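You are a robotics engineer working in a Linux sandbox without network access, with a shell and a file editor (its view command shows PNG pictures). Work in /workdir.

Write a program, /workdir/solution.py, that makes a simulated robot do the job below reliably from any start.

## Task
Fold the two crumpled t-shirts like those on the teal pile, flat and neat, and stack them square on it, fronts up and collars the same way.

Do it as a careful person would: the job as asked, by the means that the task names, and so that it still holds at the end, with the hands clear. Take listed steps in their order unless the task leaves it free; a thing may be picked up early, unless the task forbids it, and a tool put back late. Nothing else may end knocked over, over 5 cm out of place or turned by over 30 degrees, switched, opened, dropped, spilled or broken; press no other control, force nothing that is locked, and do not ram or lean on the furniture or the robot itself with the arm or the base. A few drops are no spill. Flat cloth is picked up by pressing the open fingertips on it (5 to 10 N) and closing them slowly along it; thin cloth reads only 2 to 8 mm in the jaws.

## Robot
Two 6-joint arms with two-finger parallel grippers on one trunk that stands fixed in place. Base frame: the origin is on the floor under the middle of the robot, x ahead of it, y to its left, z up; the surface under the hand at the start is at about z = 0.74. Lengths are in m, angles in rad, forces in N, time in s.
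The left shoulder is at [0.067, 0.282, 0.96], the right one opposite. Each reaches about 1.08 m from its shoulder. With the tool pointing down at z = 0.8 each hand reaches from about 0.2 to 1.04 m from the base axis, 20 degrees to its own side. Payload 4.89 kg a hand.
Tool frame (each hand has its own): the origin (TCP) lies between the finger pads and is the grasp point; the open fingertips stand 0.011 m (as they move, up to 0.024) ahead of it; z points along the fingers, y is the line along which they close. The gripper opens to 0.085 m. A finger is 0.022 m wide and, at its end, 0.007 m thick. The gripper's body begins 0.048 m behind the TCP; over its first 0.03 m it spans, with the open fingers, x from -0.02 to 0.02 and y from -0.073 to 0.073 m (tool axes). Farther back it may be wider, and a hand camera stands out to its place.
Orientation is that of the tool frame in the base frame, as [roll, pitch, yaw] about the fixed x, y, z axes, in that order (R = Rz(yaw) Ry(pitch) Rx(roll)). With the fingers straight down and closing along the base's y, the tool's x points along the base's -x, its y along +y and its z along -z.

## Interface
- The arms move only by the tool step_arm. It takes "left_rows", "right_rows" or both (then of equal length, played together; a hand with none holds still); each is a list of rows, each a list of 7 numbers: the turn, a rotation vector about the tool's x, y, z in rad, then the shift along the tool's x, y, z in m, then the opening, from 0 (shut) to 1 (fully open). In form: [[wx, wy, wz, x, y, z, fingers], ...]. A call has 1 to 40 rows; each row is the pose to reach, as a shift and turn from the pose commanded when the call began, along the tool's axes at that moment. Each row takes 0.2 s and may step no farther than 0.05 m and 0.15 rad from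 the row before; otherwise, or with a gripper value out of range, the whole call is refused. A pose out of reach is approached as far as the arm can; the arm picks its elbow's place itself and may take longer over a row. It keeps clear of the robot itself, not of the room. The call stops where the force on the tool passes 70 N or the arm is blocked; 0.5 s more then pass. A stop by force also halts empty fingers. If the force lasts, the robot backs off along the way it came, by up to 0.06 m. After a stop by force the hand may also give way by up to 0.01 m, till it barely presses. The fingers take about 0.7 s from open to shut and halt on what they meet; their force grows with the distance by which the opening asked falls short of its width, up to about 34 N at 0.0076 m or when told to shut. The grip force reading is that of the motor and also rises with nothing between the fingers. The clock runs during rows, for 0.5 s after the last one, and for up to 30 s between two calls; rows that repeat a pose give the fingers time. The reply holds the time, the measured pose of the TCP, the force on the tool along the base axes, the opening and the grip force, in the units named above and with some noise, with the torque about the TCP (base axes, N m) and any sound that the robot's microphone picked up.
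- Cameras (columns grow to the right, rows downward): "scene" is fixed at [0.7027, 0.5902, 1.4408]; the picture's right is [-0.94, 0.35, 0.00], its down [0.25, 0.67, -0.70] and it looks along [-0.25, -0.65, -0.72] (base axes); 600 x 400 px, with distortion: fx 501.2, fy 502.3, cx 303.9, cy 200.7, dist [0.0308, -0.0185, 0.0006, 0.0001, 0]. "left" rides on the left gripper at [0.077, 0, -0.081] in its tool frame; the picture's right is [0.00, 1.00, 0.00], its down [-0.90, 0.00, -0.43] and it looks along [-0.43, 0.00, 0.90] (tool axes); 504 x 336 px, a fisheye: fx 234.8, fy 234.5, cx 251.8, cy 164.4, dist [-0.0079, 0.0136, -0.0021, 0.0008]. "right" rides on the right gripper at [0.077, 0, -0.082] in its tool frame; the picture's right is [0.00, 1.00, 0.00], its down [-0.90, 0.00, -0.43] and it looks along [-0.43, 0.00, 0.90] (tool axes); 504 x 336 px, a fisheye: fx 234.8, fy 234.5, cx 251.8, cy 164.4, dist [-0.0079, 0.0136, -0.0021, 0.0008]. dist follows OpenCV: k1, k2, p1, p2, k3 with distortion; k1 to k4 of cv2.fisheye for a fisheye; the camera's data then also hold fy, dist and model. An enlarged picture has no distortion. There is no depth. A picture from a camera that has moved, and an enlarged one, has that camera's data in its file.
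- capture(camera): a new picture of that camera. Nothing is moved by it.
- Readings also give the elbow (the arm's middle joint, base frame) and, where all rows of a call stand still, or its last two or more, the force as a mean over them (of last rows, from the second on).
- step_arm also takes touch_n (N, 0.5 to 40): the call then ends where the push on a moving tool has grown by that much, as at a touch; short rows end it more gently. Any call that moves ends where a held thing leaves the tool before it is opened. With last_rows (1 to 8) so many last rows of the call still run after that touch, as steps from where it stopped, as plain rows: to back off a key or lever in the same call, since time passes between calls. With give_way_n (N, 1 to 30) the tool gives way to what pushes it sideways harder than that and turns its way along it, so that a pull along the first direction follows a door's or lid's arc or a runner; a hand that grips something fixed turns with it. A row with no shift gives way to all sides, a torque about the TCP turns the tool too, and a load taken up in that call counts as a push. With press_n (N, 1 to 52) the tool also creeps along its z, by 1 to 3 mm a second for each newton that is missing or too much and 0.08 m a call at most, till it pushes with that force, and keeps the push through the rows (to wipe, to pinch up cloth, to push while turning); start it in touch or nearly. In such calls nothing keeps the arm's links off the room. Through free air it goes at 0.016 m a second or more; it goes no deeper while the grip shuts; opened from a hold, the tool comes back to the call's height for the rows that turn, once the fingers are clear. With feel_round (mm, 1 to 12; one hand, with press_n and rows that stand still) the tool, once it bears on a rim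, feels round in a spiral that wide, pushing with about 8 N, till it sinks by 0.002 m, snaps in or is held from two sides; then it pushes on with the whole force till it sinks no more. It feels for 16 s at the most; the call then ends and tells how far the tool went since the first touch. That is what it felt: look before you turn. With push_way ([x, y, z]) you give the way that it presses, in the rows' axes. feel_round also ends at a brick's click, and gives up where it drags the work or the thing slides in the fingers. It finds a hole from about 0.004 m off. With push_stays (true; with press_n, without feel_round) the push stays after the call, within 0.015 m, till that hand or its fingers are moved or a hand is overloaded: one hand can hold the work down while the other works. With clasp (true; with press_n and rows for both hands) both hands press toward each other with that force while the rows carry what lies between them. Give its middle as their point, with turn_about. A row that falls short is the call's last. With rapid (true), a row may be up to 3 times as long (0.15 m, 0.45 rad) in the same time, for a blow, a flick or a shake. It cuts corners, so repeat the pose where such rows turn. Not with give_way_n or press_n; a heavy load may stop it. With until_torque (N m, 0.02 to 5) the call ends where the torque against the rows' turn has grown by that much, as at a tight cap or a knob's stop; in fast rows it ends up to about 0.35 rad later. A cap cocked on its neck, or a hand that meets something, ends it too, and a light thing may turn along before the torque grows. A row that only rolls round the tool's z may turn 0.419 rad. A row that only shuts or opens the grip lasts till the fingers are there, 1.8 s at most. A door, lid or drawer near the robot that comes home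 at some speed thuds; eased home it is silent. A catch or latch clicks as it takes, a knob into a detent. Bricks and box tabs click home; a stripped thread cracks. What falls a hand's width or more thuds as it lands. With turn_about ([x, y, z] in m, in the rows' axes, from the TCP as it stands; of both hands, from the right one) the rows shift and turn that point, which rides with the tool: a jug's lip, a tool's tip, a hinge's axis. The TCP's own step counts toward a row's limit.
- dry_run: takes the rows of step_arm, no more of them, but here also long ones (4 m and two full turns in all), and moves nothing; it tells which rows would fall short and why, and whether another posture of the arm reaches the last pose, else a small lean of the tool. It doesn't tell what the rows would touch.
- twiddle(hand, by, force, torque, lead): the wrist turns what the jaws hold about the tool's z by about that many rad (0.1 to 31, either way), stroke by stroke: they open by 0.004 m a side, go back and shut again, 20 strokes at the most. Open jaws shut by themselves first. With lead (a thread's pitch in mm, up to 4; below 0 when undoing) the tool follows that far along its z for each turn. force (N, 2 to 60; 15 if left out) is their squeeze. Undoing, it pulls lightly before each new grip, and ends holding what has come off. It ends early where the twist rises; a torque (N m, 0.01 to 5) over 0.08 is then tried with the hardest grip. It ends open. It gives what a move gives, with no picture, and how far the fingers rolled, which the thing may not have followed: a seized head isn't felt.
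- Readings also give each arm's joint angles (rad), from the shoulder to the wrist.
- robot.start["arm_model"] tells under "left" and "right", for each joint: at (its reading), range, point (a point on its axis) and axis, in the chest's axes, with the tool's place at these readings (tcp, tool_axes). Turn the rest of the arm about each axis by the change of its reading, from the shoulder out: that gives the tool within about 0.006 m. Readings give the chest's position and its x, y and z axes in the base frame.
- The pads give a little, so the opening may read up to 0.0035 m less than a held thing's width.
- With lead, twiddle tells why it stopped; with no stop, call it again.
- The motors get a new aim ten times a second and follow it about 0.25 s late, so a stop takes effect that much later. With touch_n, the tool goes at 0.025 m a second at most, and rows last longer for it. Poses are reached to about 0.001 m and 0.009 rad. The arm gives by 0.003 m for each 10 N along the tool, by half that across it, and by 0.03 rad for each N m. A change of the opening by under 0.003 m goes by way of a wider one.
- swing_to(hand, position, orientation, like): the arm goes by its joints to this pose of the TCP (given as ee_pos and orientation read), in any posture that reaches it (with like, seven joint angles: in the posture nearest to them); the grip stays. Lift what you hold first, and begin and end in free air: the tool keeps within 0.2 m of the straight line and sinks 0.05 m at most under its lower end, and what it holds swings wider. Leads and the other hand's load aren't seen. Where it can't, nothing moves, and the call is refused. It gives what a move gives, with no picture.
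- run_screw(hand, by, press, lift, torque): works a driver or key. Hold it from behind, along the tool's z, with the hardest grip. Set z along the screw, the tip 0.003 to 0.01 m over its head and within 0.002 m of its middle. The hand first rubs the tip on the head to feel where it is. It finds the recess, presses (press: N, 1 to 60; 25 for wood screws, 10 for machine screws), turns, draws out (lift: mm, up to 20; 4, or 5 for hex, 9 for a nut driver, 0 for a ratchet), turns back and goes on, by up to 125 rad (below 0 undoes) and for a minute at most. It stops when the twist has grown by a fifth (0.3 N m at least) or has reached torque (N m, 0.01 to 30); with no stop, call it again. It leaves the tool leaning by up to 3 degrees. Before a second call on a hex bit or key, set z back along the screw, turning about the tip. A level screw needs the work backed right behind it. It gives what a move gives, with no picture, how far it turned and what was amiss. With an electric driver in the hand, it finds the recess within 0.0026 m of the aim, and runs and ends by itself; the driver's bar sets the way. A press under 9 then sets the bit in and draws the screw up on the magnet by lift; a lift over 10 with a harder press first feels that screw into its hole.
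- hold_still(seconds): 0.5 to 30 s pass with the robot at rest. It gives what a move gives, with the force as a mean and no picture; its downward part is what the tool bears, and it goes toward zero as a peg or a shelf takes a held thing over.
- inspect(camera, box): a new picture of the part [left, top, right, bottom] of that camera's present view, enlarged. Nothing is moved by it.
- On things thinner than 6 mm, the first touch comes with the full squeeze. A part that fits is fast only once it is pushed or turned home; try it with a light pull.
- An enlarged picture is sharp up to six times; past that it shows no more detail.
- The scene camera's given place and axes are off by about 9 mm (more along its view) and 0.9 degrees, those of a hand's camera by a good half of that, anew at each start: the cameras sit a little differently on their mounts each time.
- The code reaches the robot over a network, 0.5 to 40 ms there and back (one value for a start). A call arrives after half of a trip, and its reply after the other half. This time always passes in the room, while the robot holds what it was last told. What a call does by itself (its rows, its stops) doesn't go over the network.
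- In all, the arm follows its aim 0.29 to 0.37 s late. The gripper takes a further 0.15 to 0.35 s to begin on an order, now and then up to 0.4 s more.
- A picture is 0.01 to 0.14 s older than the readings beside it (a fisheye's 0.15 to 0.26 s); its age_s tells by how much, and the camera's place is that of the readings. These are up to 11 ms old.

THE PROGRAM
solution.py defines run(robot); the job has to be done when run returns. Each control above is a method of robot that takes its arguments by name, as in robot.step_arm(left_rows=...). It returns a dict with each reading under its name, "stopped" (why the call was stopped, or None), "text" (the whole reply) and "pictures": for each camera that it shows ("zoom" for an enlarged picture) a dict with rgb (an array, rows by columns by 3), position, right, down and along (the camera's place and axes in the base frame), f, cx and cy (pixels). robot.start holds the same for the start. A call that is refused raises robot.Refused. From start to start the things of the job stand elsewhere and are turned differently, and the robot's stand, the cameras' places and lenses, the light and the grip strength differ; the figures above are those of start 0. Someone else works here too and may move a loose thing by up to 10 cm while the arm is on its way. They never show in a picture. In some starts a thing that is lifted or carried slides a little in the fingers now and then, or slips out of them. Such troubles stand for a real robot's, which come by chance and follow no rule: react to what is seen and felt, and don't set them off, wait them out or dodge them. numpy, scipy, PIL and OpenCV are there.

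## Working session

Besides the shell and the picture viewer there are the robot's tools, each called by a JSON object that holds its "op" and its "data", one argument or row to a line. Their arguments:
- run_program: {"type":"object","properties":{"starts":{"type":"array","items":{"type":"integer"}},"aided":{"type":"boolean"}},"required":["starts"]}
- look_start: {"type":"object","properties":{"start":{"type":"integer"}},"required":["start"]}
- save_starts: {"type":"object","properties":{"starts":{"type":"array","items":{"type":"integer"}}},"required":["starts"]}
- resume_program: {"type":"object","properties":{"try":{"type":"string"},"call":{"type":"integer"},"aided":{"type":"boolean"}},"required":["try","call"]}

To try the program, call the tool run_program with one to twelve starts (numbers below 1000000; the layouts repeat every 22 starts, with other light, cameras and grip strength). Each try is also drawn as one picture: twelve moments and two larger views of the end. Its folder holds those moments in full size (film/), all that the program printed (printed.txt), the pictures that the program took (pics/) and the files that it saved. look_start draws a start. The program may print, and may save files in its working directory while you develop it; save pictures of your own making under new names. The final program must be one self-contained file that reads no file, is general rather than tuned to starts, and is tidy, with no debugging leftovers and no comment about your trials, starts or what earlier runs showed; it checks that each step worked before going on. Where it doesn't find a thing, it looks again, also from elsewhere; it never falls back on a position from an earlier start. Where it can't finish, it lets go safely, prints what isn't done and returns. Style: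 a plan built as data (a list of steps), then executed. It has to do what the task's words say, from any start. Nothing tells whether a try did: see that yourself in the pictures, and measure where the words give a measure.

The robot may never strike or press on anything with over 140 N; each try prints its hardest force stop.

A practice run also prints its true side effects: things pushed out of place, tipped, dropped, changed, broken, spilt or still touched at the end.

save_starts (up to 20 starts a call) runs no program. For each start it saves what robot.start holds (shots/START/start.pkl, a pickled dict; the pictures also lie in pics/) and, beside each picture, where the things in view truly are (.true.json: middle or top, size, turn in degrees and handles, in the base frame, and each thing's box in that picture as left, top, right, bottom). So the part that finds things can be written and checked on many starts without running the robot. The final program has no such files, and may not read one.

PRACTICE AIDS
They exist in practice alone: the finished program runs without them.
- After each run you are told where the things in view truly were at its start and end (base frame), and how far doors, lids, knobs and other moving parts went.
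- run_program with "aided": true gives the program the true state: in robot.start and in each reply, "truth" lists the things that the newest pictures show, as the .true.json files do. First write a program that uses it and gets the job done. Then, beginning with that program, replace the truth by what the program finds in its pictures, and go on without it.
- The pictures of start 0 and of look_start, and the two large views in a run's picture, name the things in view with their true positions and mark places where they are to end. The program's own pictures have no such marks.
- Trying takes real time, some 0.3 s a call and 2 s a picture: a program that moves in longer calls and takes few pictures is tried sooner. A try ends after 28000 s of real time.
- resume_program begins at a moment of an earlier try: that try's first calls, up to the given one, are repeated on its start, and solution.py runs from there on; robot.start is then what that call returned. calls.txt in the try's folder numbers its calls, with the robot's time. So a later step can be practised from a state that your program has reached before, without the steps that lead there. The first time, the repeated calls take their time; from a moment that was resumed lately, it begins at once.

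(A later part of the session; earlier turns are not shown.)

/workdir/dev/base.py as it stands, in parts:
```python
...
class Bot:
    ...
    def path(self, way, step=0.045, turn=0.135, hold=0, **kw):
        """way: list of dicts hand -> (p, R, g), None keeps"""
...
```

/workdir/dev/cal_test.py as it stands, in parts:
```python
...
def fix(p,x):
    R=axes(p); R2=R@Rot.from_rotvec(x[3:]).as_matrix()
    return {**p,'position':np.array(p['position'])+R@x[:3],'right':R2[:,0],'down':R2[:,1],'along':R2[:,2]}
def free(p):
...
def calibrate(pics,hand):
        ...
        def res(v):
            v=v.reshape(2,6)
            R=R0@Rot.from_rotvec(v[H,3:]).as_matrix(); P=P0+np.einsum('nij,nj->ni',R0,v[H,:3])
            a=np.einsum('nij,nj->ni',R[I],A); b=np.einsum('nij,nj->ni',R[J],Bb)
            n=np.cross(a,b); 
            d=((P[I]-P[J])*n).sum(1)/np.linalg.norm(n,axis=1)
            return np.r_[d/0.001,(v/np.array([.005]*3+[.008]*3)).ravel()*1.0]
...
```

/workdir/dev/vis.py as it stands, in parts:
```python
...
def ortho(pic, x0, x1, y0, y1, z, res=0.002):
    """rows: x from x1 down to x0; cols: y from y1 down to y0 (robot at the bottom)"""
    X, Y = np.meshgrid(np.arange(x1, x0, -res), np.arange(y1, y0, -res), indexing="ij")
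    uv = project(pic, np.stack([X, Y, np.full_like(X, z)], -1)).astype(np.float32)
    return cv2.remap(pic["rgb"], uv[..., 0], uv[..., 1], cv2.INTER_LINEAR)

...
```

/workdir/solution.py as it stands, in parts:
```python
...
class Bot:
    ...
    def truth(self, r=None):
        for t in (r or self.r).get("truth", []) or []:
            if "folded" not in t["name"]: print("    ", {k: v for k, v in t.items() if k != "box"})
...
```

```bash
cd /workdir; cat > dev/p0_head.py <<'EOF'
"""Folds two crumpled t-shirts and stacks them on the teal pile."""
import cv2
import numpy as np
from scipy.optimize import least_squares
from scipy.spatial.transform import Rotation

HANDS = ("left", "right")
SIDE = {"left": 1, "right": -1}
OTHER = {"left": "right", "right": "left"}
TABLE_Z = 0.74
X, Y = np.array([1.0, 0.0]), np.array([0.0, 1.0])


class Setback(Exception):
    """A step did not work; the shirt has to be looked at again."""


def unit(v):
    v = np.asarray(v, float)
    return v / (np.linalg.norm(v) + 1e-12)


def perp(v):
    """v turned a quarter to the left."""
    return np.array([-v[1], v[0]])


def heading(v):
    return float(np.degrees(np.arctan2(v[1], v[0])))


def direction(degrees):
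    return np.array([np.cos(np.radians(degrees)), np.sin(np.radians(degrees))])


def wrap(degrees, period=360):
    return (degrees + period / 2) % period - period / 2


def dist(a, b):
    return float(np.linalg.norm(np.subtract(a, b)))


def over(xy, height):
    """The point that high over the table."""
    return np.array([xy[0], xy[1], TABLE_Z + height])


def turn(axis, degrees):
    return Rotation.from_rotvec(unit(axis) * np.radians(degrees)).as_matrix()


EOF
cat > dev/p1_arms.py <<'EOF'
# ---------------------------------------------------------------- arms

ARM_BASE = {"left": np.array([0.06, 0.42]), "right": np.array([0.06, -0.42])}
SHOULDER_Z, ARM_OFFSET, WRIST_LINK, TOOL_LINK, ARM_LENGTH = 0.96, 0.133, 0.1, 0.242, 0.79
FAST, BRISK, SLOW = 0.135, 0.09, 0.045  # m a row


def pointing_down(yaw=0.0, pitch=0.0, roll=0.0):
    """The tool's axes; with yaw 0 the fingers close along y and the camera faces away from the robot."""
    return turn((0, 0, 1), yaw) @ turn((0, 1, 0), -pitch) @ turn((1, 0, 0), roll) @ np.diag([-1.0, 1.0, -1.0])


def arm_plane(hand, xy):
    """Heading (degrees) of the arm that reaches xy, and how far out along it xy lies."""
    d = np.asarray(xy[:2]) - ARM_BASE[hand]
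    r = max(np.linalg.norm(d), ARM_OFFSET + 0.01)
    return heading(d) + SIDE[hand] * np.degrees(np.arcsin(ARM_OFFSET / r)), np.sqrt(r * r - ARM_OFFSET ** 2)


def lean_needed(hand, p):
    """By how many degrees the fingers have to lean outward to reach p."""
    out = arm_plane(hand, p)[1]
    t = np.radians(np.arange(0.0, 80.0))
    wrist = np.hypot(out - TOOL_LINK * np.sin(t) - WRIST_LINK * np.cos(t),
                     p[2] + TOOL_LINK * np.cos(t) - WRIST_LINK * np.sin(t) - SHOULDER_Z)
    fits = np.flatnonzero(wrist < ARM_LENGTH)
    return float(fits[0]) if len(fits) else 80.0 + 1000 * (wrist.min() - ARM_LENGTH)


def reaching(hand, p, upright):
    """The tool's axes nearest to upright with which the hand reaches p."""
    axis = -perp(direction(arm_plane(hand, p)[0]))
    return turn((*axis, 0), min(lean_needed(hand, p), 80)) @ upright


class Aim:
    """Where a hand is to go; what is None stays. Given axes hold as they are, else the tool leans to reach."""

    def __init__(self, p=None, yaw=None, grip=None, axes=None, roll=None):
        self.p, self.yaw, self.grip, self.axes, self.roll = p, yaw, grip, axes, roll


class Arms:
    """Turns aims in the base frame into rows for step_arm."""

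    def __init__(self, robot):
        self.robot, self.reading = robot, robot.start
        self.grip = {h: min(1.0, self.opening(h) / 0.085) for h in HANDS}
        self.yaw = {h: heading(self.axes(h)[:2, 1]) - 90 for h in HANDS}
        self.roll = {h: 0.0 for h in HANDS}

    def place(self, hand):
        return np.array(self.reading[hand + "_ee_pos"], float)

    def axes(self, hand):
        return Rotation.from_euler("xyz", self.reading[hand + "_orientation"]).as_matrix()

    def opening(self, hand):
        return self.reading[hand + "_opening"]

    def force(self, hand):
        return np.array(self.reading[hand + "_contact_force"], float)

    def move(self, *legs, step=FAST, hold=0, **options):
        """Runs through the legs, each a dict of aims by hand, with "step" or "rows" if it has its own pace."""
        hands = [h for h in HANDS if any(h in leg for leg in legs)]
        rapid = step > SLOW and not options
        tracks = {h: [(self.place(h), self.axes(h), self.grip[h])] for h in hands}
        for leg in legs:
            count = leg.get("rows", 1)
            while True:
                pieces = {h: self._piece(h, tracks[h][-1], leg.get(h, Aim()), count) for h in hands}
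                if all(self._within([tracks[h][-1]] + pieces[h], leg.get("step", step), 0.42 if rapid else 0.14)
                       for h in hands) or count > 80:
                    break
                count += 1
            for h in hands:
                tracks[h] += pieces[h]
                aim = leg.get(h, Aim())
                self.yaw[h] = self.yaw[h] if aim.yaw is None else aim.yaw
                self.roll[h] = self.roll[h] if aim.roll is None else aim.roll
        tracks = {h: t[1:] + t[-1:] * hold for h, t in tracks.items()}
        for first in range(0, len(tracks[hands[0]]), 40):
            part = {h: t[first:first + 40] for h, t in tracks.items()}
            rows = {h + "_rows": self._rows(h, t) for h, t in part.items()}
            self.reading = self.robot.step_arm(**rows, **options, **({"rapid": True} if rapid else {}))
            self.grip.update({h: t[-1][2] for h, t in part.items()})
            if self.reading["stopped"]:
                break
        return self.reading["stopped"]

    def _piece(self, hand, start, aim, count):
        p0, axes0, grip0 = start
        p1 = p0 if aim.p is None else np.asarray(aim.p, float)
        grip1 = grip0 if aim.grip is None else aim.grip
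        yaw0, roll0 = self.yaw[hand], self.roll[hand]
        yaw1, roll1 = yaw0 if aim.yaw is None else aim.yaw, roll0 if aim.roll is None else aim.roll
        still = aim.p is None and aim.yaw is None and aim.axes is None and aim.roll is None

        def plain(share):
            upright = pointing_down(yaw0 + share * (yaw1 - yaw0), 0, roll0 + share * (roll1 - roll0))
            return reaching(hand, p0 + share * (p1 - p0), upright)

        off0 = Rotation.from_matrix(plain(0).T @ axes0).as_rotvec()
        off1 = off0 if still else np.zeros(3) if aim.axes is None else \
            Rotation.from_matrix(plain(1).T @ aim.axes).as_rotvec()
        return [(p0 + s * (p1 - p0), plain(s) @ Rotation.from_rotvec(off0 + s * (off1 - off0)).as_matrix(),
                 grip0 + s * (grip1 - grip0)) for s in np.arange(1, count + 1) / count]

    @staticmethod
    def _within(track, shift, angle):
        return all(dist(a[0], b[0]) <= shift + 1e-6 and np.trace(a[1].T @ b[1]) >= 1 + 2 * np.cos(angle)
                   for a, b in zip(track, track[1:]))

    def _rows(self, hand, track):
        p0, axes0 = self.place(hand), self.axes(hand)
        return [[*Rotation.from_matrix(axes0.T @ axes).as_rotvec().tolist(), *(axes0.T @ (p - p0)).tolist(),
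                 float(np.clip(grip, 0, 1))] for p, axes, grip in track]


EOF
cat > dev/p2_eyes.py <<'EOF'
# ---------------------------------------------------------------- pictures

MAP_X, MAP_Y, MAP_SIZE, PIXEL = 1.3, 1.1, (600, 1050), 0.002  # the top view: its far left corner, rows and columns


def to_world(pixels):
    pixels = np.asarray(pixels, float)
    return np.stack([MAP_X - pixels[..., 1] * PIXEL, MAP_Y - pixels[..., 0] * PIXEL], -1)


def to_map(xy):
    xy = np.asarray(xy, float)
    return np.stack([(MAP_Y - xy[..., 1]) / PIXEL, (MAP_X - xy[..., 0]) / PIXEL], -1)


def blur(image, sigma):
    return cv2.GaussianBlur(image.astype(np.float32), (0, 0), sigma)


def morph(mask, operation, size):
    kernel = cv2.getStructuringElement(cv2.MORPH_ELLIPSE, (size, size))
    return cv2.morphologyEx(mask.astype(np.uint8), operation, kernel) > 0


class View:
    """A hand camera's picture; mount is the shift and turn by which the camera sits off its given place."""

    def __init__(self, hand, picture, mount=np.zeros(6)):
        self.hand, self.picture, self.rgb = hand, picture, np.ascontiguousarray(picture["rgb"])
        given = Rotation.from_matrix(np.array([picture[k] for k in ("right", "down", "along")]).T).as_matrix()
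        self.origin = np.asarray(picture["position"], float) + given @ mount[:3]
        self.axes = given @ Rotation.from_rotvec(mount[3:]).as_matrix()
        self._grids = {}

    def project(self, points):
        q = (points - self.origin) @ self.axes
        r = np.hypot(q[..., 0], q[..., 1]) + 1e-12
        angle = np.arctan2(r, q[..., 2])
        scale = angle * np.polyval([*self.picture["dist"][::-1], 1], angle * angle) / r
        return (self.picture["cx"] + self.picture["f"] * q[..., 0] * scale,
                self.picture["cy"] + self.picture["fy"] * q[..., 1] * scale)

    def from_above(self, image, height=0.0):
        """The image laid on the level plane that high over the table."""
        if height not in self._grids:
            xy = to_world(np.stack(np.meshgrid(np.arange(MAP_SIZE[1]), np.arange(MAP_SIZE[0])), -1))
            u, v = self.project(np.dstack([xy, np.full(MAP_SIZE, TABLE_Z + height)]))
            self._grids[height] = u.astype(np.float32), v.astype(np.float32)
        return cv2.remap(image, *self._grids[height], cv2.INTER_LINEAR)

    def clear(self, height=0.0):
        """The part of the top view that neither the lens's rim nor the open fingers hide."""
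        v, u = np.mgrid[:self.rgb.shape[0], :self.rgb.shape[1]]
        u, v = np.abs(u - self.picture["cx"]) / self.picture["f"], (v - self.picture["cy"]) / self.picture["f"]
        free = (np.hypot(u, v) < 1.04) & (v < 0.56) & ~((v > 0.13) & (u > 0.29) & (u < 0.5 + 1.2 * v))
        return self.from_above(free.astype(np.float32), height) > 0.99

    def balanced(self):
        """The picture with the table's colour as white."""
        rgb = self.rgb.astype(np.float32) + 2
        top = rgb.max(2)
        pale = (top >= np.percentile(top, 55)) & (rgb.min(2) > 0.5 * top)
        return rgb / np.median(rgb[pale], 0)

    def cloth(self, colour, height=0.004):
        """The top view's mask of cloth of that colour, without its print."""
        r, g, b = cv2.split(self.from_above(self.balanced(), height) + 0.01)
        if colour == "orange":
            mask = (r > 1.33 * g) & (r > 1.75 * b)
        elif colour == "green":
            mask = (g > 1.12 * r) & (g > 1.38 * b)
        else:
            mask = (g > 1.4 * r) & (b > 1.35 * r)
        return morph(mask & (np.maximum(r, g) > 0.08), cv2.MORPH_OPEN, 3)


def find_mounts(views):
    """How each hand's camera sits: the mounts with which the rays to the same spots of cloth meet best."""
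    height = 0.035
    origins, axes = np.array([v.origin for v in views]), np.array([v.axes for v in views])
    owner = np.array([HANDS.index(v.hand) for v in views])
    mounts = np.zeros((2, 6))
    for loss in ("soft_l1", "cauchy"):
        placed = [View(v.hand, v.picture, mounts[k]) for v, k in zip(views, owner)]
        textures = [_texture(v, height) for v in placed]
        pairs, rays = [], []
        for i, j in zip(*np.tril_indices(len(views), -1)):
            if dist(origins[i], origins[j]) < 0.45:
                spots = _track(textures[i], textures[j])
                pairs += [(i, j)] * len(spots[0])
                rays.append(np.stack([(np.c_[to_world(s), np.full(len(s), TABLE_Z + height)] - placed[k].origin)
                                      @ placed[k].axes for s, k in zip(spots, (i, j))], 1))
        if len(pairs) < 40:
            break
        pairs, rays = np.array(pairs), np.concatenate(rays)

        def gaps(flat):
            m = flat.reshape(2, 6)
            turned = axes @ Rotation.from_rotvec(m[owner, 3:]).as_matrix()
            shifted = origins + np.einsum("nij,nj->ni", axes, m[owner, :3])
            lines = np.einsum("nkij,nkj->nki", turned[pairs], rays)
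            normal = np.cross(lines[:, 0], lines[:, 1])
            gap = ((shifted[pairs[:, 0]] - shifted[pairs[:, 1]]) * normal).sum(1) / np.linalg.norm(normal, axis=1)
            return np.r_[gap / 0.001, (m / np.repeat([0.005, 0.008], 3)).ravel()]

        mounts = least_squares(gaps, mounts.ravel(), loss=loss, x_scale=0.005).x.reshape(2, 6)
    return dict(zip(HANDS, mounts))


def _texture(view, height):
    rgb = view.from_above(view.balanced(), height) + 0.04
    coloured = morph(rgb.max(2) > 1.7 * rgb.min(2), cv2.MORPH_OPEN, 5)
    coloured = morph(morph(coloured, cv2.MORPH_CLOSE, 31), cv2.MORPH_DILATE, 7)
    grey = np.log(rgb.mean(2))
    return (np.clip(128 + 200 * (grey - blur(grey, 8)), 0, 255).astype(np.uint8),
            coloured & morph(view.clear(height), cv2.MORPH_ERODE, 15))


def _track(first, second):
    spots = cv2.goodFeaturesToTrack(first[0], 150, 0.02, 6, mask=(first[1] & second[1]).astype(np.uint8), blockSize=7)
    if spots is None:
        return np.zeros((0, 2)), np.zeros((0, 2))
    there, found, error = cv2.calcOpticalFlowPyrLK(first[0], second[0], spots, None, winSize=(17, 17))
    back, refound, _ = cv2.calcOpticalFlowPyrLK(second[0], first[0], there, None, winSize=(17, 17))
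    good = ((found & refound) > 0)[:, 0] & (np.linalg.norm(back - spots, axis=2)[:, 0] < 0.4) & (error[:, 0] < 22)
    return spots[good, 0], there[good, 0]


class Shape:
    """The outline of a piece of cloth on the table."""

    def __init__(self, view, colour, contour, height):
        self.view, self.colour, self.height = view, colour, height
        self.mask = cv2.drawContours(np.zeros(MAP_SIZE, np.uint8), [contour], -1, 1, -1) > 0
        self.outline = to_world(contour[:, 0])
        self.points = to_world(np.argwhere(self.mask)[:, ::-1])
        self.centre = self.points.mean(0)
        self.area = len(self.points) * PIXEL ** 2
        self.whole = bool(view.clear(height)[morph(self.mask, cv2.MORPH_DILATE, 5)].all())

    def covers(self, xy):
        column, row = np.moveaxis(np.round(to_map(xy)).astype(int), -1, 0)
        return self.mask[np.clip(row, 0, MAP_SIZE[0] - 1), np.clip(column, 0, MAP_SIZE[1] - 1)]

    def tip(self, way):
        """The outermost point in that direction, and the way from it into the cloth."""
        out = self.outline @ way
        point = self.outline[out > out.max() - 0.003].mean(0)
        return point, self.inward(point)

    def inward(self, point, radius=0.045):
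        return unit(self.points[np.linalg.norm(self.points - point, axis=1) < radius].mean(0) - point)

    def ends(self):
        """The two points farthest apart."""
        hull = self.outline[cv2.convexHull(self.outline.astype(np.float32), returnPoints=False)[:, 0]]
        apart = np.linalg.norm(hull[:, None] - hull, axis=2)
        i, j = np.unravel_index(apart.argmax(), apart.shape)
        return hull[i], hull[j]


def find_shape(view, colour, table=None, height=0.004):
    """The largest piece of cloth of that colour (on the table, once that is known), or None."""
    mask = view.cloth(colour, height)
    if table is not None:
        xy = to_world(np.stack(np.meshgrid(np.arange(MAP_SIZE[1]), np.arange(MAP_SIZE[0])), -1))
        mask &= table.holds(xy, -0.06)
    contours = cv2.findContours(morph(mask, cv2.MORPH_CLOSE, 5).astype(np.uint8), cv2.RETR_EXTERNAL,
                                cv2.CHAIN_APPROX_NONE)[0]
    largest = max(contours, key=cv2.contourArea, default=None)
    if largest is None or cv2.contourArea(largest) * PIXEL ** 2 < 0.006:
        return None
    return Shape(view, colour, largest, height)


class Table:
    """The table's near, far and left edge, found as long straight lines round the things that lie on it."""

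    def __init__(self, views, things):
        greys = np.array([np.where(morph(v.clear(), cv2.MORPH_ERODE, 9),
                                   np.log(blur(v.from_above(v.balanced()).mean(2), 1.2) + 0.03), np.nan)
                          for v in views])
        low, high = np.min(things, 0), np.max(things, 0)
        self.near = self._edge(greys, 0, low[0] - 0.42, low[0] - 0.06, low[1] + 0.15, high[1] + 0.3, True)
        self.far = self._edge(greys, 0, max(high[0] + 0.06, self.near + 0.5), self.near + 0.95,
                              low[1], high[1] + 0.3, False)
        self.left = self._edge(greys, 1, high[1] + 0.2, min(high[1] + 0.9, MAP_Y - 0.02),
                               self.near + 0.03, self.near + 0.4, False)

    @staticmethod
    def _edge(greys, axis, start, end, side0, side1, last):
        greys = greys if axis == 0 else greys.transpose(0, 2, 1)
        along, across = (MAP_X, MAP_Y) if axis == 0 else (MAP_Y, MAP_X)
        band = greys[:, :, int((across - side1) / PIXEL):int((across - side0) / PIXEL)]
        steps = np.ma.masked_invalid(band[:, 4:] - band[:, :-4]).transpose(1, 0, 2).reshape(band.shape[1] - 4, -1)
        strength = np.abs(np.ma.median(steps, axis=1).filled(0)) * (steps.count(1) > 60)
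        places = along - (np.arange(len(strength)) + 2) * PIXEL
        strength[(places < start) | (places > end)] = 0
        strong = np.flatnonzero(strength >= 0.4 * strength.max())
        first = strong[0] if last else strong[-1]
        window = np.arange(max(first - 5, 0), min(first + 6, len(strength)))
        return float(places[window[strength[window].argmax()]])

    def holds(self, xy, margin=0.0):
        xy = np.asarray(xy)
        return (xy[..., 0] > self.near + margin) & (xy[..., 0] < self.far - margin) & (xy[..., 1] < self.left - margin)


EOF
cat > dev/t_table.py <<'EOF'
import sys,glob,json,time
exec(open('dev/p0_head.py').read()+open('dev/p1_arms.py').read()+open('dev/p2_eyes.py').read())
def load(path):
    p = json.load(open(path.replace(".png", ".json"))); p["rgb"] = cv2.imread(path)[:, :, ::-1].copy(); return p
PILE={0:(.48,-.34),3:(.38,-.44),5:(.38,-.54),9:(.63,-.59),13:(.58,-.24),14:(.68,-.539),18:(.68,-.34),10:(.38,-.34)}
for s,pile in PILE.items():
    fs=[f for f in sorted(glob.glob(f'runs/005_start{s}/pics/*.png')) if 'scene' not in f]
    V=[View('left' if 'left' in f else 'right',load(f)) for f in fs]
    t=time.time(); m=find_mounts(V); t1=time.time()-t
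    V=[View(v.hand,v.picture,m[v.hand]) for v in V]
    S={c:[find_shape(v,c,None,0.04 if c=='teal' else 0.02) for v in V[2:4]] for c in ('teal','green','orange')}
    best={c:max([k for k in S[c] if k],key=lambda k:(k.whole,-dist(k.centre,k.view.origin[:2]))) for c in S}
    t=time.time(); T=Table(V[2:],[k.centre for k in best.values()])
    print(s,round(t1,1),round(time.time()-t,1),np.round([T.near-pile[0],T.far-pile[0],T.left-pile[1]],3),np.round(best['teal'].centre-pile,3),[(k.centre.round(2),round(k.area,3),k.whole) for k in best.values()])
EOF
python3 dev/t_table.py
```

```text
0 5.0 1.1 [-0.192  0.504  1.192] [-0.003  0.003] [(array([ 0.48, -0.34]), 0.035, True), (array([ 0.68, -0.06]), 0.025, False), (array([0.72, 0.23]), 0.027, True)]
3 5.3 1.3 [-0.216  0.502  1.19 ] [0.014 0.006] [(array([ 0.39, -0.43]), 0.028, True), (array([ 0.59, -0.16]), 0.022, True), (array([0.51, 0.19]), 0.025, True)]
5 5.1 1.2 [-0.196  0.502  1.192] [0.013 0.009] [(array([ 0.39, -0.53]), 0.03, True), (array([ 0.49, -0.25]), 0.022, True), (array([0.58, 0.07]), 0.025, True)]
9 4.5 1.1 [-0.196  0.502  1.184] [-0.008  0.01 ] [(array([ 0.62, -0.58]), 0.037, True), (array([ 0.77, -0.28]), 0.024, True), (array([0.79, 0.03]), 0.013, False)]
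13 4.8 1.2 [-0.196  0.502  1.188] [-0.006 -0.   ] [(array([ 0.57, -0.24]), 0.035, True), (array([0.78, 0.03]), 0.016, False), (array([0.79, 0.39]), 0.029, False)]
14 4.4 1.1 [-0.192  0.504  1.185] [-0.01   0.007] [(array([ 0.67, -0.53]), 0.036, False), (array([ 0.89, -0.29]), 0.028, True), (array([0.77, 0.02]), 0.015, False)]
18 4.2 1.0 [-0.196  0.49   1.184] [-0.01   0.003] [(array([ 0.67, -0.34]), 0.035, True), (array([ 0.92, -0.1 ]), 0.026, False), (array([0.87, 0.29]), 0.031, True)]
10 4.3 1.0 [-0.19   0.506  1.19 ] [0.016 0.003] [(array([ 0.4 , -0.34]), 0.027, True), (array([ 0.49, -0.06]), 0.022, True), (array([0.6 , 0.28]), 0.026, True)]
```

```bash
cd /workdir; python3 - <<'EOF'
s=open('dev/p2_eyes.py').read()
s=s.replace("strong = np.flatnonzero(strength >= 0.4 * strength.max())","strong = np.flatnonzero(strength >= min(0.5 * strength.max(), 0.15))")
open('dev/p2_eyes.py','w').write(s)
s=open('dev/p1_arms.py').read()
s=s.replace('''def reaching(hand, p, upright):''','''def within_reach(hand, p, axes):
    wrist = p - TOOL_LINK * axes[:, 2]
    way, out = arm_plane(hand, wrist)
    link = WRIST_LINK * unit([-axes[2, 2], axes[:2, 2] @ direction(way)])
    return np.hypot(out - link[0], wrist[2] - link[1] - SHOULDER_Z) < ARM_LENGTH


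def reaching(hand, p, upright):''')
open('dev/p1_arms.py','w').write(s)
EOF
cat > dev/p3_cell.py <<'EOF'
# ---------------------------------------------------------------- looking, pinching, laying down

CAMERA_IN_TOOL, CAMERA_TILT = np.array([0.077, 0.0, -0.081]), 25.5
SURVEY_POSES = [((0.55, 0.30, 1.22), (0, -8, 0)), ((0.62, 0.22, 1.05), (-80, -20, 0)), ((0.45, 0.25, 1.0), (0, 20, 0)),
                ((0.62, 0.34, 1.12), (60, -30, 0)), ((0.60, 0.33, 1.1), (0, -20, -30))]  # the left hand's; mirrored
HELD = 0.0015  # the jaws read more than this with cloth in them
TIP_HEIGHT = 0.03  # of the tool's point when the fingertips are just clear of flat cloth


class Pinch:
    """A place to pinch: the fingers close along `across`, from that opening."""

    def __init__(self, xy, across, grip=0.5, height=0.0, force=7):
        self.xy, self.across, self.grip, self.height, self.force = np.asarray(xy, float), across, grip, height, force


def corner_pinch(point, inward, inset=0.02, **more):
    return Pinch(point + inset * inward, perp(inward), **more)


class Cell:
    """The robot at the table: what it knows of it, and the moves that all steps share."""

    def __init__(self, robot):
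        self.robot, self.arms = robot, Arms(robot)
        self.mounts = {h: np.zeros(6) for h in HANDS}
        self.table = self.pile = self.middle = None
        self.places = {}

    def note(self, what, *details):
        pass

    def capture(self, hand):
        return View(hand, self.robot.capture(camera=hand)["pictures"][hand], self.mounts[hand])

    def survey(self):
        views = [View(h, self.robot.start["pictures"][h]) for h in HANDS]
        for (x, y, z), (yaw, pitch, roll) in SURVEY_POSES:
            self.arms.move({h: Aim((x, SIDE[h] * y, z), SIDE[h] * yaw, 1.0,
                                   pointing_down(SIDE[h] * yaw, pitch, SIDE[h] * roll)) for h in HANDS}, hold=2)
            views += [self.capture(h) for h in HANDS]
        self.mounts = find_mounts(views)
        views = [View(v.hand, v.picture, self.mounts[v.hand]) for v in views[2:]]
        for colour in ("teal", "green", "orange"):
            shapes = [s for s in (find_shape(v, colour, None, 0.03) for v in views[:6]) if s]
            self.places[colour] = max(shapes, key=lambda s: (s.whole, -dist(s.centre, s.view.origin[:2]))).centre
        self.table = Table(views, list(self.places.values()))
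        pile_y = self.places["teal"][1]
        self.middle = np.array([self.table.near + 0.28, np.clip(0.0, pile_y + 0.43, self.table.left - 0.58)])
        self.note("survey", self.places, vars(self.table), self.middle)

    def resting(self, hand):
        y = self.middle[1] + SIDE[hand] * 0.42
        return Aim((0.45, max(y, self.places["teal"][1]), 1.12), 0)

    def viewpoint(self, hand, xy, height):
        """From that high, as nearly straight above xy as the hand reaches."""
        for back in np.arange(0.0, 0.6, 0.03):
            origin = over(xy - back * unit(xy - ARM_BASE[hand]), height)
            pitch = np.degrees(np.arctan2(xy[0] - origin[0], height)) + 13 - CAMERA_TILT
            axes = pointing_down(0, pitch)
            if within_reach(hand, origin - axes @ CAMERA_IN_TOOL, axes):
                break
        return Aim(origin - axes @ CAMERA_IN_TOOL, 0, 1.0, axes, 0)

    def look(self, colour, height=0.56, level=0.004, hand=None):
        """The outline of that shirt; looks again, also from elsewhere, till all of it is in view."""
        spots = [self.places[colour]] + [self.middle + [0.08, y] for y in (0.0, 0.4, -0.4)]
        shape = None
        for attempt in range(6):
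            xy = shape.centre if shape else spots[attempt % len(spots)]
            eye = hand if hand and not attempt else min(HANDS, key=lambda h: dist(xy, ARM_BASE[h]))
            self.arms.move({eye: self.viewpoint(eye, xy, height + 0.03 * min(attempt, 3)),
                            OTHER[eye]: self.resting(OTHER[eye])}, hold=2)
            shape = find_shape(self.capture(eye), colour, self.table, level)
            if shape and (shape.whole or attempt >= 2):
                self.places[colour] = shape.centre
                self.note("look", shape)
                return shape
        raise Setback(f"the {colour} shirt is not to be seen")

    def yaw_for(self, hand, pinch, wish=None):
        """Of the two turns of the hand that close along the pinch's line, the one nearer to wish."""
        wish = arm_plane(hand, pinch.xy)[0] if wish is None else wish
        return wish + wrap(heading(pinch.across) - 90 - wish, 180)

    def pinch(self, pinches, wishes=None):
        """Presses the open fingertips on the cloth and closes them along it."""
        arms = self.arms
        yaws = {h: self.yaw_for(h, p, (wishes or {}).get(h)) for h, p in pinches.items()}
        idle = {h: self.resting(h) for h in HANDS if h not in pinches}
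        arms.move({**idle, **{h: Aim(over(p.xy, p.height + 0.13), yaws[h], p.grip) for h, p in pinches.items()}},
                  {"step": SLOW, **{h: Aim(over(p.xy, p.height + TIP_HEIGHT + 0.003)) for h, p in pinches.items()}})
        self.note("over", {h: (p.xy.round(3), round(yaws[h])) for h, p in pinches.items()})
        arms.move({"rows": 3, **{h: Aim() for h in pinches}}, {"rows": 4, **{h: Aim(grip=0.0) for h in pinches}},
                  step=SLOW, hold=1, press_n=max(p.force for p in pinches.values()))
        self.note("pinched")
        self.check_held(pinches)

    def check_held(self, hands):
        empty = [h for h in hands if self.arms.opening(h) < HELD]
        if empty:
            raise Setback(f"no cloth in the {' and '.join(empty)} hand")

    def carry(self, *legs, **options):
        """A move with cloth in the hands that it names."""
        self.arms.move(*legs, **options)
        self.note("carried")
        self.check_held([h for h in HANDS if any(h in leg for leg in legs)])

    def let_go(self, hands, grip=0.5, back=None):
        arms = self.arms
        away = {h: np.r_[(back or {}).get(h, (0, 0)), 0.0] for h in hands}
        arms.move({h: Aim(grip=grip) for h in hands},
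                  {"rows": 1, **{h: Aim(arms.place(h) + away[h] + (0, 0, 0.012)) for h in hands}},
                  {"step": BRISK, **{h: Aim(arms.place(h) + away[h] + (0, 0, 0.1)) for h in hands}})

    def grab_heap(self, hand, shape, height=0.06):
        yaw = arm_plane(hand, shape.centre)[0]
        self.arms.move({hand: Aim(over(shape.centre, 0.19), yaw, 0.5), OTHER[hand]: self.resting(OTHER[hand])},
                       {"step": SLOW, hand: Aim(over(shape.centre, height))}, {hand: Aim(grip=0.0)})
        self.note("grabbed")
        self.check_held([hand])

    def lay_line(self, hand, colour):
        """Lets the shirt hang from one hand and draws it out along the table."""
        start, end = self.middle - SIDE[hand] * 0.2 * Y, self.middle + SIDE[hand] * 0.23 * Y
        here = self.arms.place(hand)
        self.carry({hand: Aim(over((here[:2] + start) / 2, 0.4))},
                   {hand: Aim(over(start - SIDE[hand] * 0.05 * Y, 0.58), arm_plane(hand, self.middle)[0])},
                   {"rows": 2, hand: Aim()}, {"step": BRISK, hand: Aim(over(start, 0.46))},
                   {"step": BRISK, hand: Aim(over(end - SIDE[hand] * 0.05 * Y, 0.07))},
                   {"step": SLOW, hand: Aim(over(end, 0.04))}, step=0.12)
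        self.let_go([hand])
        self.places[colour] = self.middle

    def pair(self, centre, across, width, height, yaws=None):
        """Aims for both hands, width apart; across leads from the right hand to the left."""
        return {h: Aim(over(centre + SIDE[h] * width / 2 * across, height), yaws and yaws[h]) for h in HANDS}

    def stretch(self, most, pull=3.0):
        """Draws the hands apart till the cloth between them is taut; gives their distance."""
        arms = self.arms
        left, right = arms.place("left"), arms.place("right")
        spare = max(most - dist(left, right), 0.004) / 2
        self.carry({h: Aim(arms.place(h) + SIDE[h] * spare * unit(left - right)) for h in HANDS},
                   step=SLOW, touch_n=pull)
        return dist(arms.place("left"), arms.place("right"))

    def spread(self, colour, pinches, most, drop=0.4, way=-X):
        """Lifts the shirt by two places, pulls it taut and lays it down, drawing it that way."""
        arms = self.arms
        line = unit(pinches["left"].xy - pinches["right"].xy)
        width = dist(pinches["left"].xy, pinches["right"].xy)
        across = perp(way) * np.sign(perp(way) @ Y + 1e-6)
        swing = wrap(heading(across) - heading(line))
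        self.pinch(pinches, {h: -SIDE[h] * 40 - swing / 2 for h in HANDS})
        yaws = {h: arms.yaw[h] + swing for h in HANDS}
        centre = (pinches["left"].xy + pinches["right"].xy) / 2
        start, end = self.middle - 0.22 * way, self.middle + 0.21 * way
        self.carry(self.pair(centre, line, width - 0.01, 0.2),
                   self.pair(self.middle, across, width - 0.01, drop + 0.08, yaws), step=0.11)
        width = self.stretch(most) - 0.004
        self.note("width", width)
        self.carry(self.pair(start, across, width, drop + 0.04), {"rows": 2, "left": Aim()},
                   {"step": 0.07, **self.pair(end - 0.04 * way, across, width, 0.06)},
                   {"step": SLOW, **self.pair(end, across, width, 0.036)}, step=BRISK)
        self.let_go(HANDS)
        self.places[colour] = self.middle


EOF
cat > dev/dbg.py <<'EOF'
import time, pickle, sys
T0 = time.time()
class Spy:
    def __init__(self, robot):
        self.__dict__.update(_r=robot, start=robot.start, Refused=robot.Refused, truth={}, calls=0)
    def __getattr__(self, k):
        f = getattr(self._r, k)
        def g(**kw):
            r = f(**kw); self.calls += 1
            if r.get("truth"): self.truth = {t["name"].split()[0]: t for t in r["truth"]}
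            return r
        return g
LOG = open("log.txt", "w")
def dbg_note(self, what, *details):
    a = self.arms; head = f"[c{self.robot.calls} {a.reading['time']:.0f}s/{time.time()-T0:.0f}] {what}"
    if what in ("look", "draw"):
        s = details[0]; dbg_note.n = getattr(dbg_note, "n", 0) + 1
        im = s.view.from_above(s.view.rgb, s.height).copy()
        if what == "look":
            pickle.dump((s.view.hand, s.view.picture, self.mounts[s.view.hand], s.colour, self.robot.truth.get(s.colour), vars(self.table)), open(f"v{dbg_note.n:02d}.pkl", "wb"))
        im[np.rint(to_map(s.outline)[:, 1]).astype(int), np.rint(to_map(s.outline)[:, 0]).astype(int)] = (255, 0, 255)
        t = self.robot.truth.get(s.colour); txt = ""
        if t and "neck" in t:
            for lab, q in zip(["h0", "h1", "s0", "s1", "n"], t["own_corners"] + [t["neck"]]):
                u = tuple(int(v) for v in to_map(q[:2])); cv2.circle(im, u, 2, (0, 0, 255), -1); cv2.putText(im, lab, (u[0] + 4, u[1]), 0, 0.5, (0, 0, 160), 1)
            txt = f"open {t['lies_open']} top {t['top_z']}"
        for k in details[1:]:
            cv2.polylines(im, [np.rint(to_map(k)).astype(np.int32)], True, (0, 200, 255), 1)
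        u = np.clip(to_map(s.centre).astype(int), 160, (MAP_SIZE[1] - 160, MAP_SIZE[0] - 160))
        im = im[u[1] - 150:u[1] + 150, u[0] - 160:u[0] + 160].copy()
        cv2.putText(im, f"c{self.robot.calls} {txt}", (2, 295), 0, 0.45, (200, 0, 0), 1)
        cv2.imwrite(f"o{dbg_note.n:02d}.png", im[:, :, ::-1])
        print(head, f"o{dbg_note.n:02d}", s.colour, s.centre.round(3), f"area {s.area:.4f} len {dist(*s.ends()):.3f}", s.whole, txt, t and t.get("own_corners"), t and t.get("neck"), file=LOG, flush=True)
    else:
        r = a.reading
        print(head, *details, r["stopped"] or "", *[f"|{h[0]} {np.round(r[h+'_ee_pos'],3).tolist()} F{r[h+'_contact_force']} o{r[h+'_opening']}" for h in HANDS], file=LOG, flush=True)
Cell.note = dbg_note
EOF
cat > dev/e4.py <<'EOF'
def by_side(a, b):
    return dict(zip(HANDS, sorted((a, b), key=lambda p: -p.xy[1])))

def run(robot):
    c = Cell(Spy(robot)); arms = c.arms
    key = int(round(robot.start["left_ee_pos"][0] * 1e4))
    colour, rim = VARIANT.get(min(VARIANT, key=lambda k: abs(k - key)))
    c.survey()
    other = "green" if colour == "orange" else "orange"
    h = "left" if other == "orange" else "right"
    park = np.array([c.table.near + 0.3, c.table.left - 0.14]) if h == "left" else c.places["teal"] + [0.3, -0.1]
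    s = c.look(other, level=0.03)
    c.grab_heap(h, s, 0.045)
    c.carry({h: Aim(over(s.centre, 0.3))}, {h: Aim(over(park, 0.3))}, {h: Aim(over(park, 0.08))}, step=0.11)
    c.let_go([h], 0.8)
    s = c.look(colour, level=0.02)
    if rim:
        far = s.outline[np.argmax(np.linalg.norm(s.outline - s.centre, axis=1))]
        c.pinch({"left": corner_pinch(*s.tip(unit(far - s.centre)))})
    else:
        c.grab_heap("left", s, 0.085)
    for i in range(4):
        c.lay_line("left", colour)
        s = c.look(colour, hand="left")
        if i >= 1 and dist(*s.ends()) > 0.42: break
        c.pinch({"left": corner_pinch(*s.tip(-Y))})
    c.spread(colour, by_side(corner_pinch(*s.tip(Y)), corner_pinch(*s.tip(-Y))), 0.56, 0.36)
    s = c.look(colour)
    low = s.tip(X); ends = [s.tip(unit([-0.5, k])) for k in (1, -1)]
    far = max(ends, key=lambda e: dist(e[0], low[0]))
    c.spread(colour, by_side(corner_pinch(*low), corner_pinch(*far)), 0.56, 0.40)
    s = c.look(colour)
    c.spread(colour, by_side(corner_pinch(*s.tip(unit([1, 0.6]))), corner_pinch(*s.tip(unit([1, -0.6])))), 0.4, 0.42)
    s = c.look(colour)
    c.robot.inspect(camera=s.view.hand, box=[130, 0, 374, 220])
VARIANT = {5401: ("orange", 1), 5513: ("orange", 0), 5985: ("green", 1), 5004: ("green", 0), 5887: ("green", 1), 5296: ("orange", 1)}
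EOF
cat > dev/build.sh <<'EOF'
#!/bin/bash
cd /workdir; cat dev/p0_head.py dev/p1_arms.py dev/p2_eyes.py dev/p3_cell.py "$@" > solution.py; python3 -c "import runpy,os; os.chdir('/tmp'); runpy.run_path('/workdir/solution.py')" && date
EOF
chmod +x dev/build.sh; python3 dev/t_table.py | cut -c1-50; dev/build.sh dev/dbg.py dev/e4.py
```

```text
0 6.7 1.5 [-0.192  0.504  1.192] [-0.003  0.003] [
3 6.7 1.5 [-0.194  0.502  1.19 ] [0.014 0.006] [(a
5 7.1 1.7 [-0.196  0.502  1.192] [0.013 0.009] [(a
9 6.4 1.4 [-0.196  0.502  1.184] [-0.008  0.01 ] [
13 6.3 1.3 [-0.196  0.502  1.188] [-0.006 -0.   ] 
14 6.0 1.3 [-0.192  0.504  1.185] [-0.01   0.007] 
18 5.7 1.3 [-0.196  0.49   1.184] [-0.01   0.003] 
10 5.5 1.3 [-0.19   0.506  1.19 ] [0.016 0.003] [(
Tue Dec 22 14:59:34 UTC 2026
```

```bash
cd /workdir; cat > dev/mock.py <<'EOF'
"""Kinematic stand-in: replays the survey pictures of a recorded run, then renders a still table."""
import sys, os, glob, json, pickle, runpy, numpy as np, cv2
from scipy.spatial.transform import Rotation as Rot
sys.path.insert(0, '/workdir/dev')
from vis import load, ortho
class Refused(Exception): pass
class Mock:
    Refused = Refused
    def __init__(s, n):
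        s.start = pickle.load(open(f'/workdir/shots/{n}/start.pkl', 'rb'))
        s.r = {k: v for k, v in s.start.items() if k != 'pictures'}
        fs = [f for f in sorted(glob.glob(f'/workdir/runs/005_start{n}/pics/*.png')) if '000_' not in f]
        s.queue = [load(f) for f in fs]; s.t = 0
        s.B = (0.0, 1.4, -1.0, 1.2)
        s.tex = ortho(s.queue[1], *s.B, 0.75)
        f = s.tex.astype(float) + 1; s.tex[(f.max(2) < 1.6 * f.min(2)) | (f.max(2) < 45)] = (215, 210, 205)
        s.calls = []
    def step_arm(s, left_rows=None, right_rows=None, rapid=False, **kw):
        assert not (rapid and ('press_n' in kw or 'give_way_n' in kw))
        if left_rows and right_rows: assert len(left_rows) == len(right_rows)
        for h, rows in (('left', left_rows), ('right', right_rows)):
            if not rows: continue
            assert 1 <= len(rows) <= 40
            json.dumps(rows)
            R = np.array([[0] * 7] + rows, float)
            k = 3 if rapid else 1
            assert np.linalg.norm(np.diff(R[:, 3:6], axis=0), axis=1).max() <= 0.05 * k + 1e-9, 'shift'
            q = Rot.from_rotvec(R[:, :3]); assert (q[:-1].inv() * q[1:]).magnitude().max() <= 0.15 * k, 'turn'
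            assert (0 <= R[:, 6]).all() and (R[:, 6] <= 1).all()
            A = Rot.from_euler('xyz', s.r[h + '_orientation'])
            s.r[h + '_ee_pos'] = (s.r[h + '_ee_pos'] + A.apply(R[-1, 3:6])).round(4).tolist()
            s.r[h + '_orientation'] = (A * q[-1]).as_euler('xyz').round(3).tolist()
            s.r[h + '_opening'] = max(0.004, R[-1, 6] * 0.085); n = len(rows)
        s.t += 0.2 * n + 0.5; s.r['time'] = s.t
        return dict(s.r)
    def hold_still(s, seconds): s.t += seconds; s.r['time'] = s.t; return dict(s.r)
    def capture(s, camera):
        if camera == 'scene': return {'pictures': {'scene': s.start['pictures']['scene']}}
        if s.queue: return {'pictures': {camera: s.queue.pop(0)}}
        p = dict(s.start['pictures'][camera]); A0 = Rot.from_euler('xyz', s.start[camera + '_orientation']); A = Rot.from_euler('xyz', s.r[camera + '_orientation'])
        D = A * A0.inv()
        p['position'] = s.r[camera + '_ee_pos'] + D.apply(p['position'] - np.array(s.start[camera + '_ee_pos']))
        for k in ('right', 'down', 'along'): p[k] = D.apply(p[k])
        v, u = np.mgrid[:336, :504]; x, y = (u - p['cx']) / p['f'], (v - p['cy']) / p['fy']; th = np.hypot(x, y) + 1e-9
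        d = (np.sin(th) * x / th)[..., None] * p['right'] + (np.sin(th) * y / th)[..., None] * p['down'] + np.cos(th)[..., None] * p['along']
        W = p['position'] + d * ((0.745 - p['position'][2]) / np.minimum(d[..., 2], -1e-3))[..., None]
        p['rgb'] = cv2.remap(s.tex, ((s.B[3] - W[..., 1]) / 0.002).astype('f4'), ((s.B[1] - W[..., 0]) / 0.002).astype('f4'), cv2.INTER_LINEAR)
        return {'pictures': {camera: p}}
    def inspect(s, camera, box): return {'pictures': {'zoom': s.capture(camera)['pictures'][camera]}}
if __name__ == '__main__':
    os.makedirs('/tmp/mock', exist_ok=True); os.chdir('/tmp/mock')
    for f in glob.glob('*'): os.remove(f)
    m = Mock(int(sys.argv[1])); runpy.run_path('/workdir/solution.py')['run'](m); print('mock time', round(m.t))
EOF
python3 dev/mock.py 13 && python3 dev/mock.py 18 && cut -c1-200 /tmp/mock/log.txt | tail -24
```

```text
mock time 105
mock time 125
[c54 71s/9] look o06 green [ 0.921 -0.091] area 0.0244 len 0.219 True  None None
[c55 74s/9] over {'left': (array([ 0.894, -0.16 ]), -88)}  |l [0.894, -0.16, 0.773] F[0.0, 0.1, 0.8] o0.0425 |r [0.45, -0.327, 1.12] F[-0.3, 1.0, 0.2] o0.085
[c56 76s/9] pinched  |l [0.894, -0.16, 0.773] F[0.0, 0.1, 0.8] o0.004 |r [0.45, -0.327, 1.12] F[-0.3, 1.0, 0.2] o0.085
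[c57 78s/9] over {'left': (array([ 0.971, -0.035]), -87), 'right': (array([ 0.894, -0.16 ]), 92)}  |l [0.971, -0.035, 0.773] F[0.0, 0.1, 0.8] o0.0425 |r [0.894, -0.16, 0.773] F[-0.3, 1.0, 0.2] o0.0425
[c58 80s/9] pinched  |l [0.971, -0.035, 0.773] F[0.0, 0.1, 0.8] o0.004 |r [0.894, -0.16, 0.773] F[-0.3, 1.0, 0.2] o0.004
[c59 82s/9] carried  |l [0.764, 0.161, 1.18] F[0.0, 0.1, 0.8] o0.004 |r [0.764, 0.025, 1.18] F[-0.3, 1.0, 0.2] o0.004
[c60 84s/9] carried  |l [0.764, 0.373, 1.18] F[0.0, 0.1, 0.8] o0.004 |r [0.764, -0.187, 1.18] F[-0.3, 1.0, 0.2] o0.004
[c60 84s/9] width 0.5559999999999999  |l [0.764, 0.373, 1.18] F[0.0, 0.1, 0.8] o0.004 |r [0.764, -0.187, 1.18] F[-0.3, 1.0, 0.2] o0.004
[c61 87s/9] carried  |l [0.554, 0.371, 0.776] F[0.0, 0.1, 0.8] o0.004 |r [0.554, -0.185, 0.776] F[-0.3, 1.0, 0.2] o0.004
[c66 92s/9] look o07 green [ 0.921 -0.091] area 0.0245 len 0.219 True  None None
[c67 94s/9] over {'left': (array([ 0.835, -0.059]), -58), 'right': (array([ 1.004, -0.066]), 3)}  |l [0.834, -0.059, 0.773] F[0.0, 0.1, 0.8] o0.0425 |r [1.004, -0.066, 0.773] F[-0.3, 1.0, 0.2] o0.0425
[c68 96s/9] pinched  |l [0.834, -0.059, 0.773] F[0.0, 0.1, 0.8] o0.004 |r [1.004, -0.066, 0.773] F[-0.3, 1.0, 0.2] o0.004
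[c69 98s/9] carried  |l [0.764, 0.173, 1.22] F[0.0, 0.1, 0.8] o0.004 |r [0.764, 0.014, 1.22] F[-0.3, 1.0, 0.2] o0.004
[c70 100s/9] carried  |l [0.764, 0.373, 1.22] F[0.0, 0.1, 0.8] o0.004 |r [0.764, -0.187, 1.22] F[-0.3, 1.0, 0.2] o0.004
[c70 100s/9] width 0.5559999999999999  |l [0.764, 0.373, 1.22] F[0.0, 0.1, 0.8] o0.004 |r [0.764, -0.187, 1.22] F[-0.3, 1.0, 0.2] o0.004
[c71 103s/9] carried  |l [0.554, 0.371, 0.776] F[0.0, 0.1, 0.8] o0.004 |r [0.554, -0.185, 0.776] F[-0.3, 1.0, 0.2] o0.004
[c76 108s/10] look o08 green [ 0.921 -0.091] area 0.0245 len 0.219 True  None None
[c77 112s/10] over {'left': (array([ 1.002, -0.047]), 35), 'right': (array([ 0.99 , -0.127]), -36)}  |l [1.002, -0.048, 0.773] F[0.0, 0.1, 0.8] o0.0425 |r [0.99, -0.127, 0.773] F[-0.3, 1.0, 0.2] o0.04
[c78 114s/10] pinched  |l [1.002, -0.048, 0.773] F[0.0, 0.1, 0.8] o0.004 |r [0.99, -0.127, 0.773] F[-0.3, 1.0, 0.2] o0.004
[c79 116s/10] carried  |l [0.764, 0.129, 1.24] F[0.0, 0.1, 0.8] o0.004 |r [0.764, 0.058, 1.24] F[-0.3, 1.0, 0.2] o0.004
[c80 118s/10] carried  |l [0.764, 0.293, 1.24] F[0.0, 0.1, 0.8] o0.004 |r [0.764, -0.107, 1.24] F[-0.3, 1.0, 0.2] o0.004
[c80 118s/10] width 0.39590000000000003  |l [0.764, 0.293, 1.24] F[0.0, 0.1, 0.8] o0.004 |r [0.764, -0.107, 1.24] F[-0.3, 1.0, 0.2] o0.004
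[c81 121s/10] carried  |l [0.554, 0.291, 0.776] F[0.0, 0.1, 0.8] o0.004 |r [0.554, -0.105, 0.776] F[-0.3, 1.0, 0.2] o0.004
[c86 125s/10] look o09 green [ 0.921 -0.091] area 0.0245 len 0.219 True  None None
```

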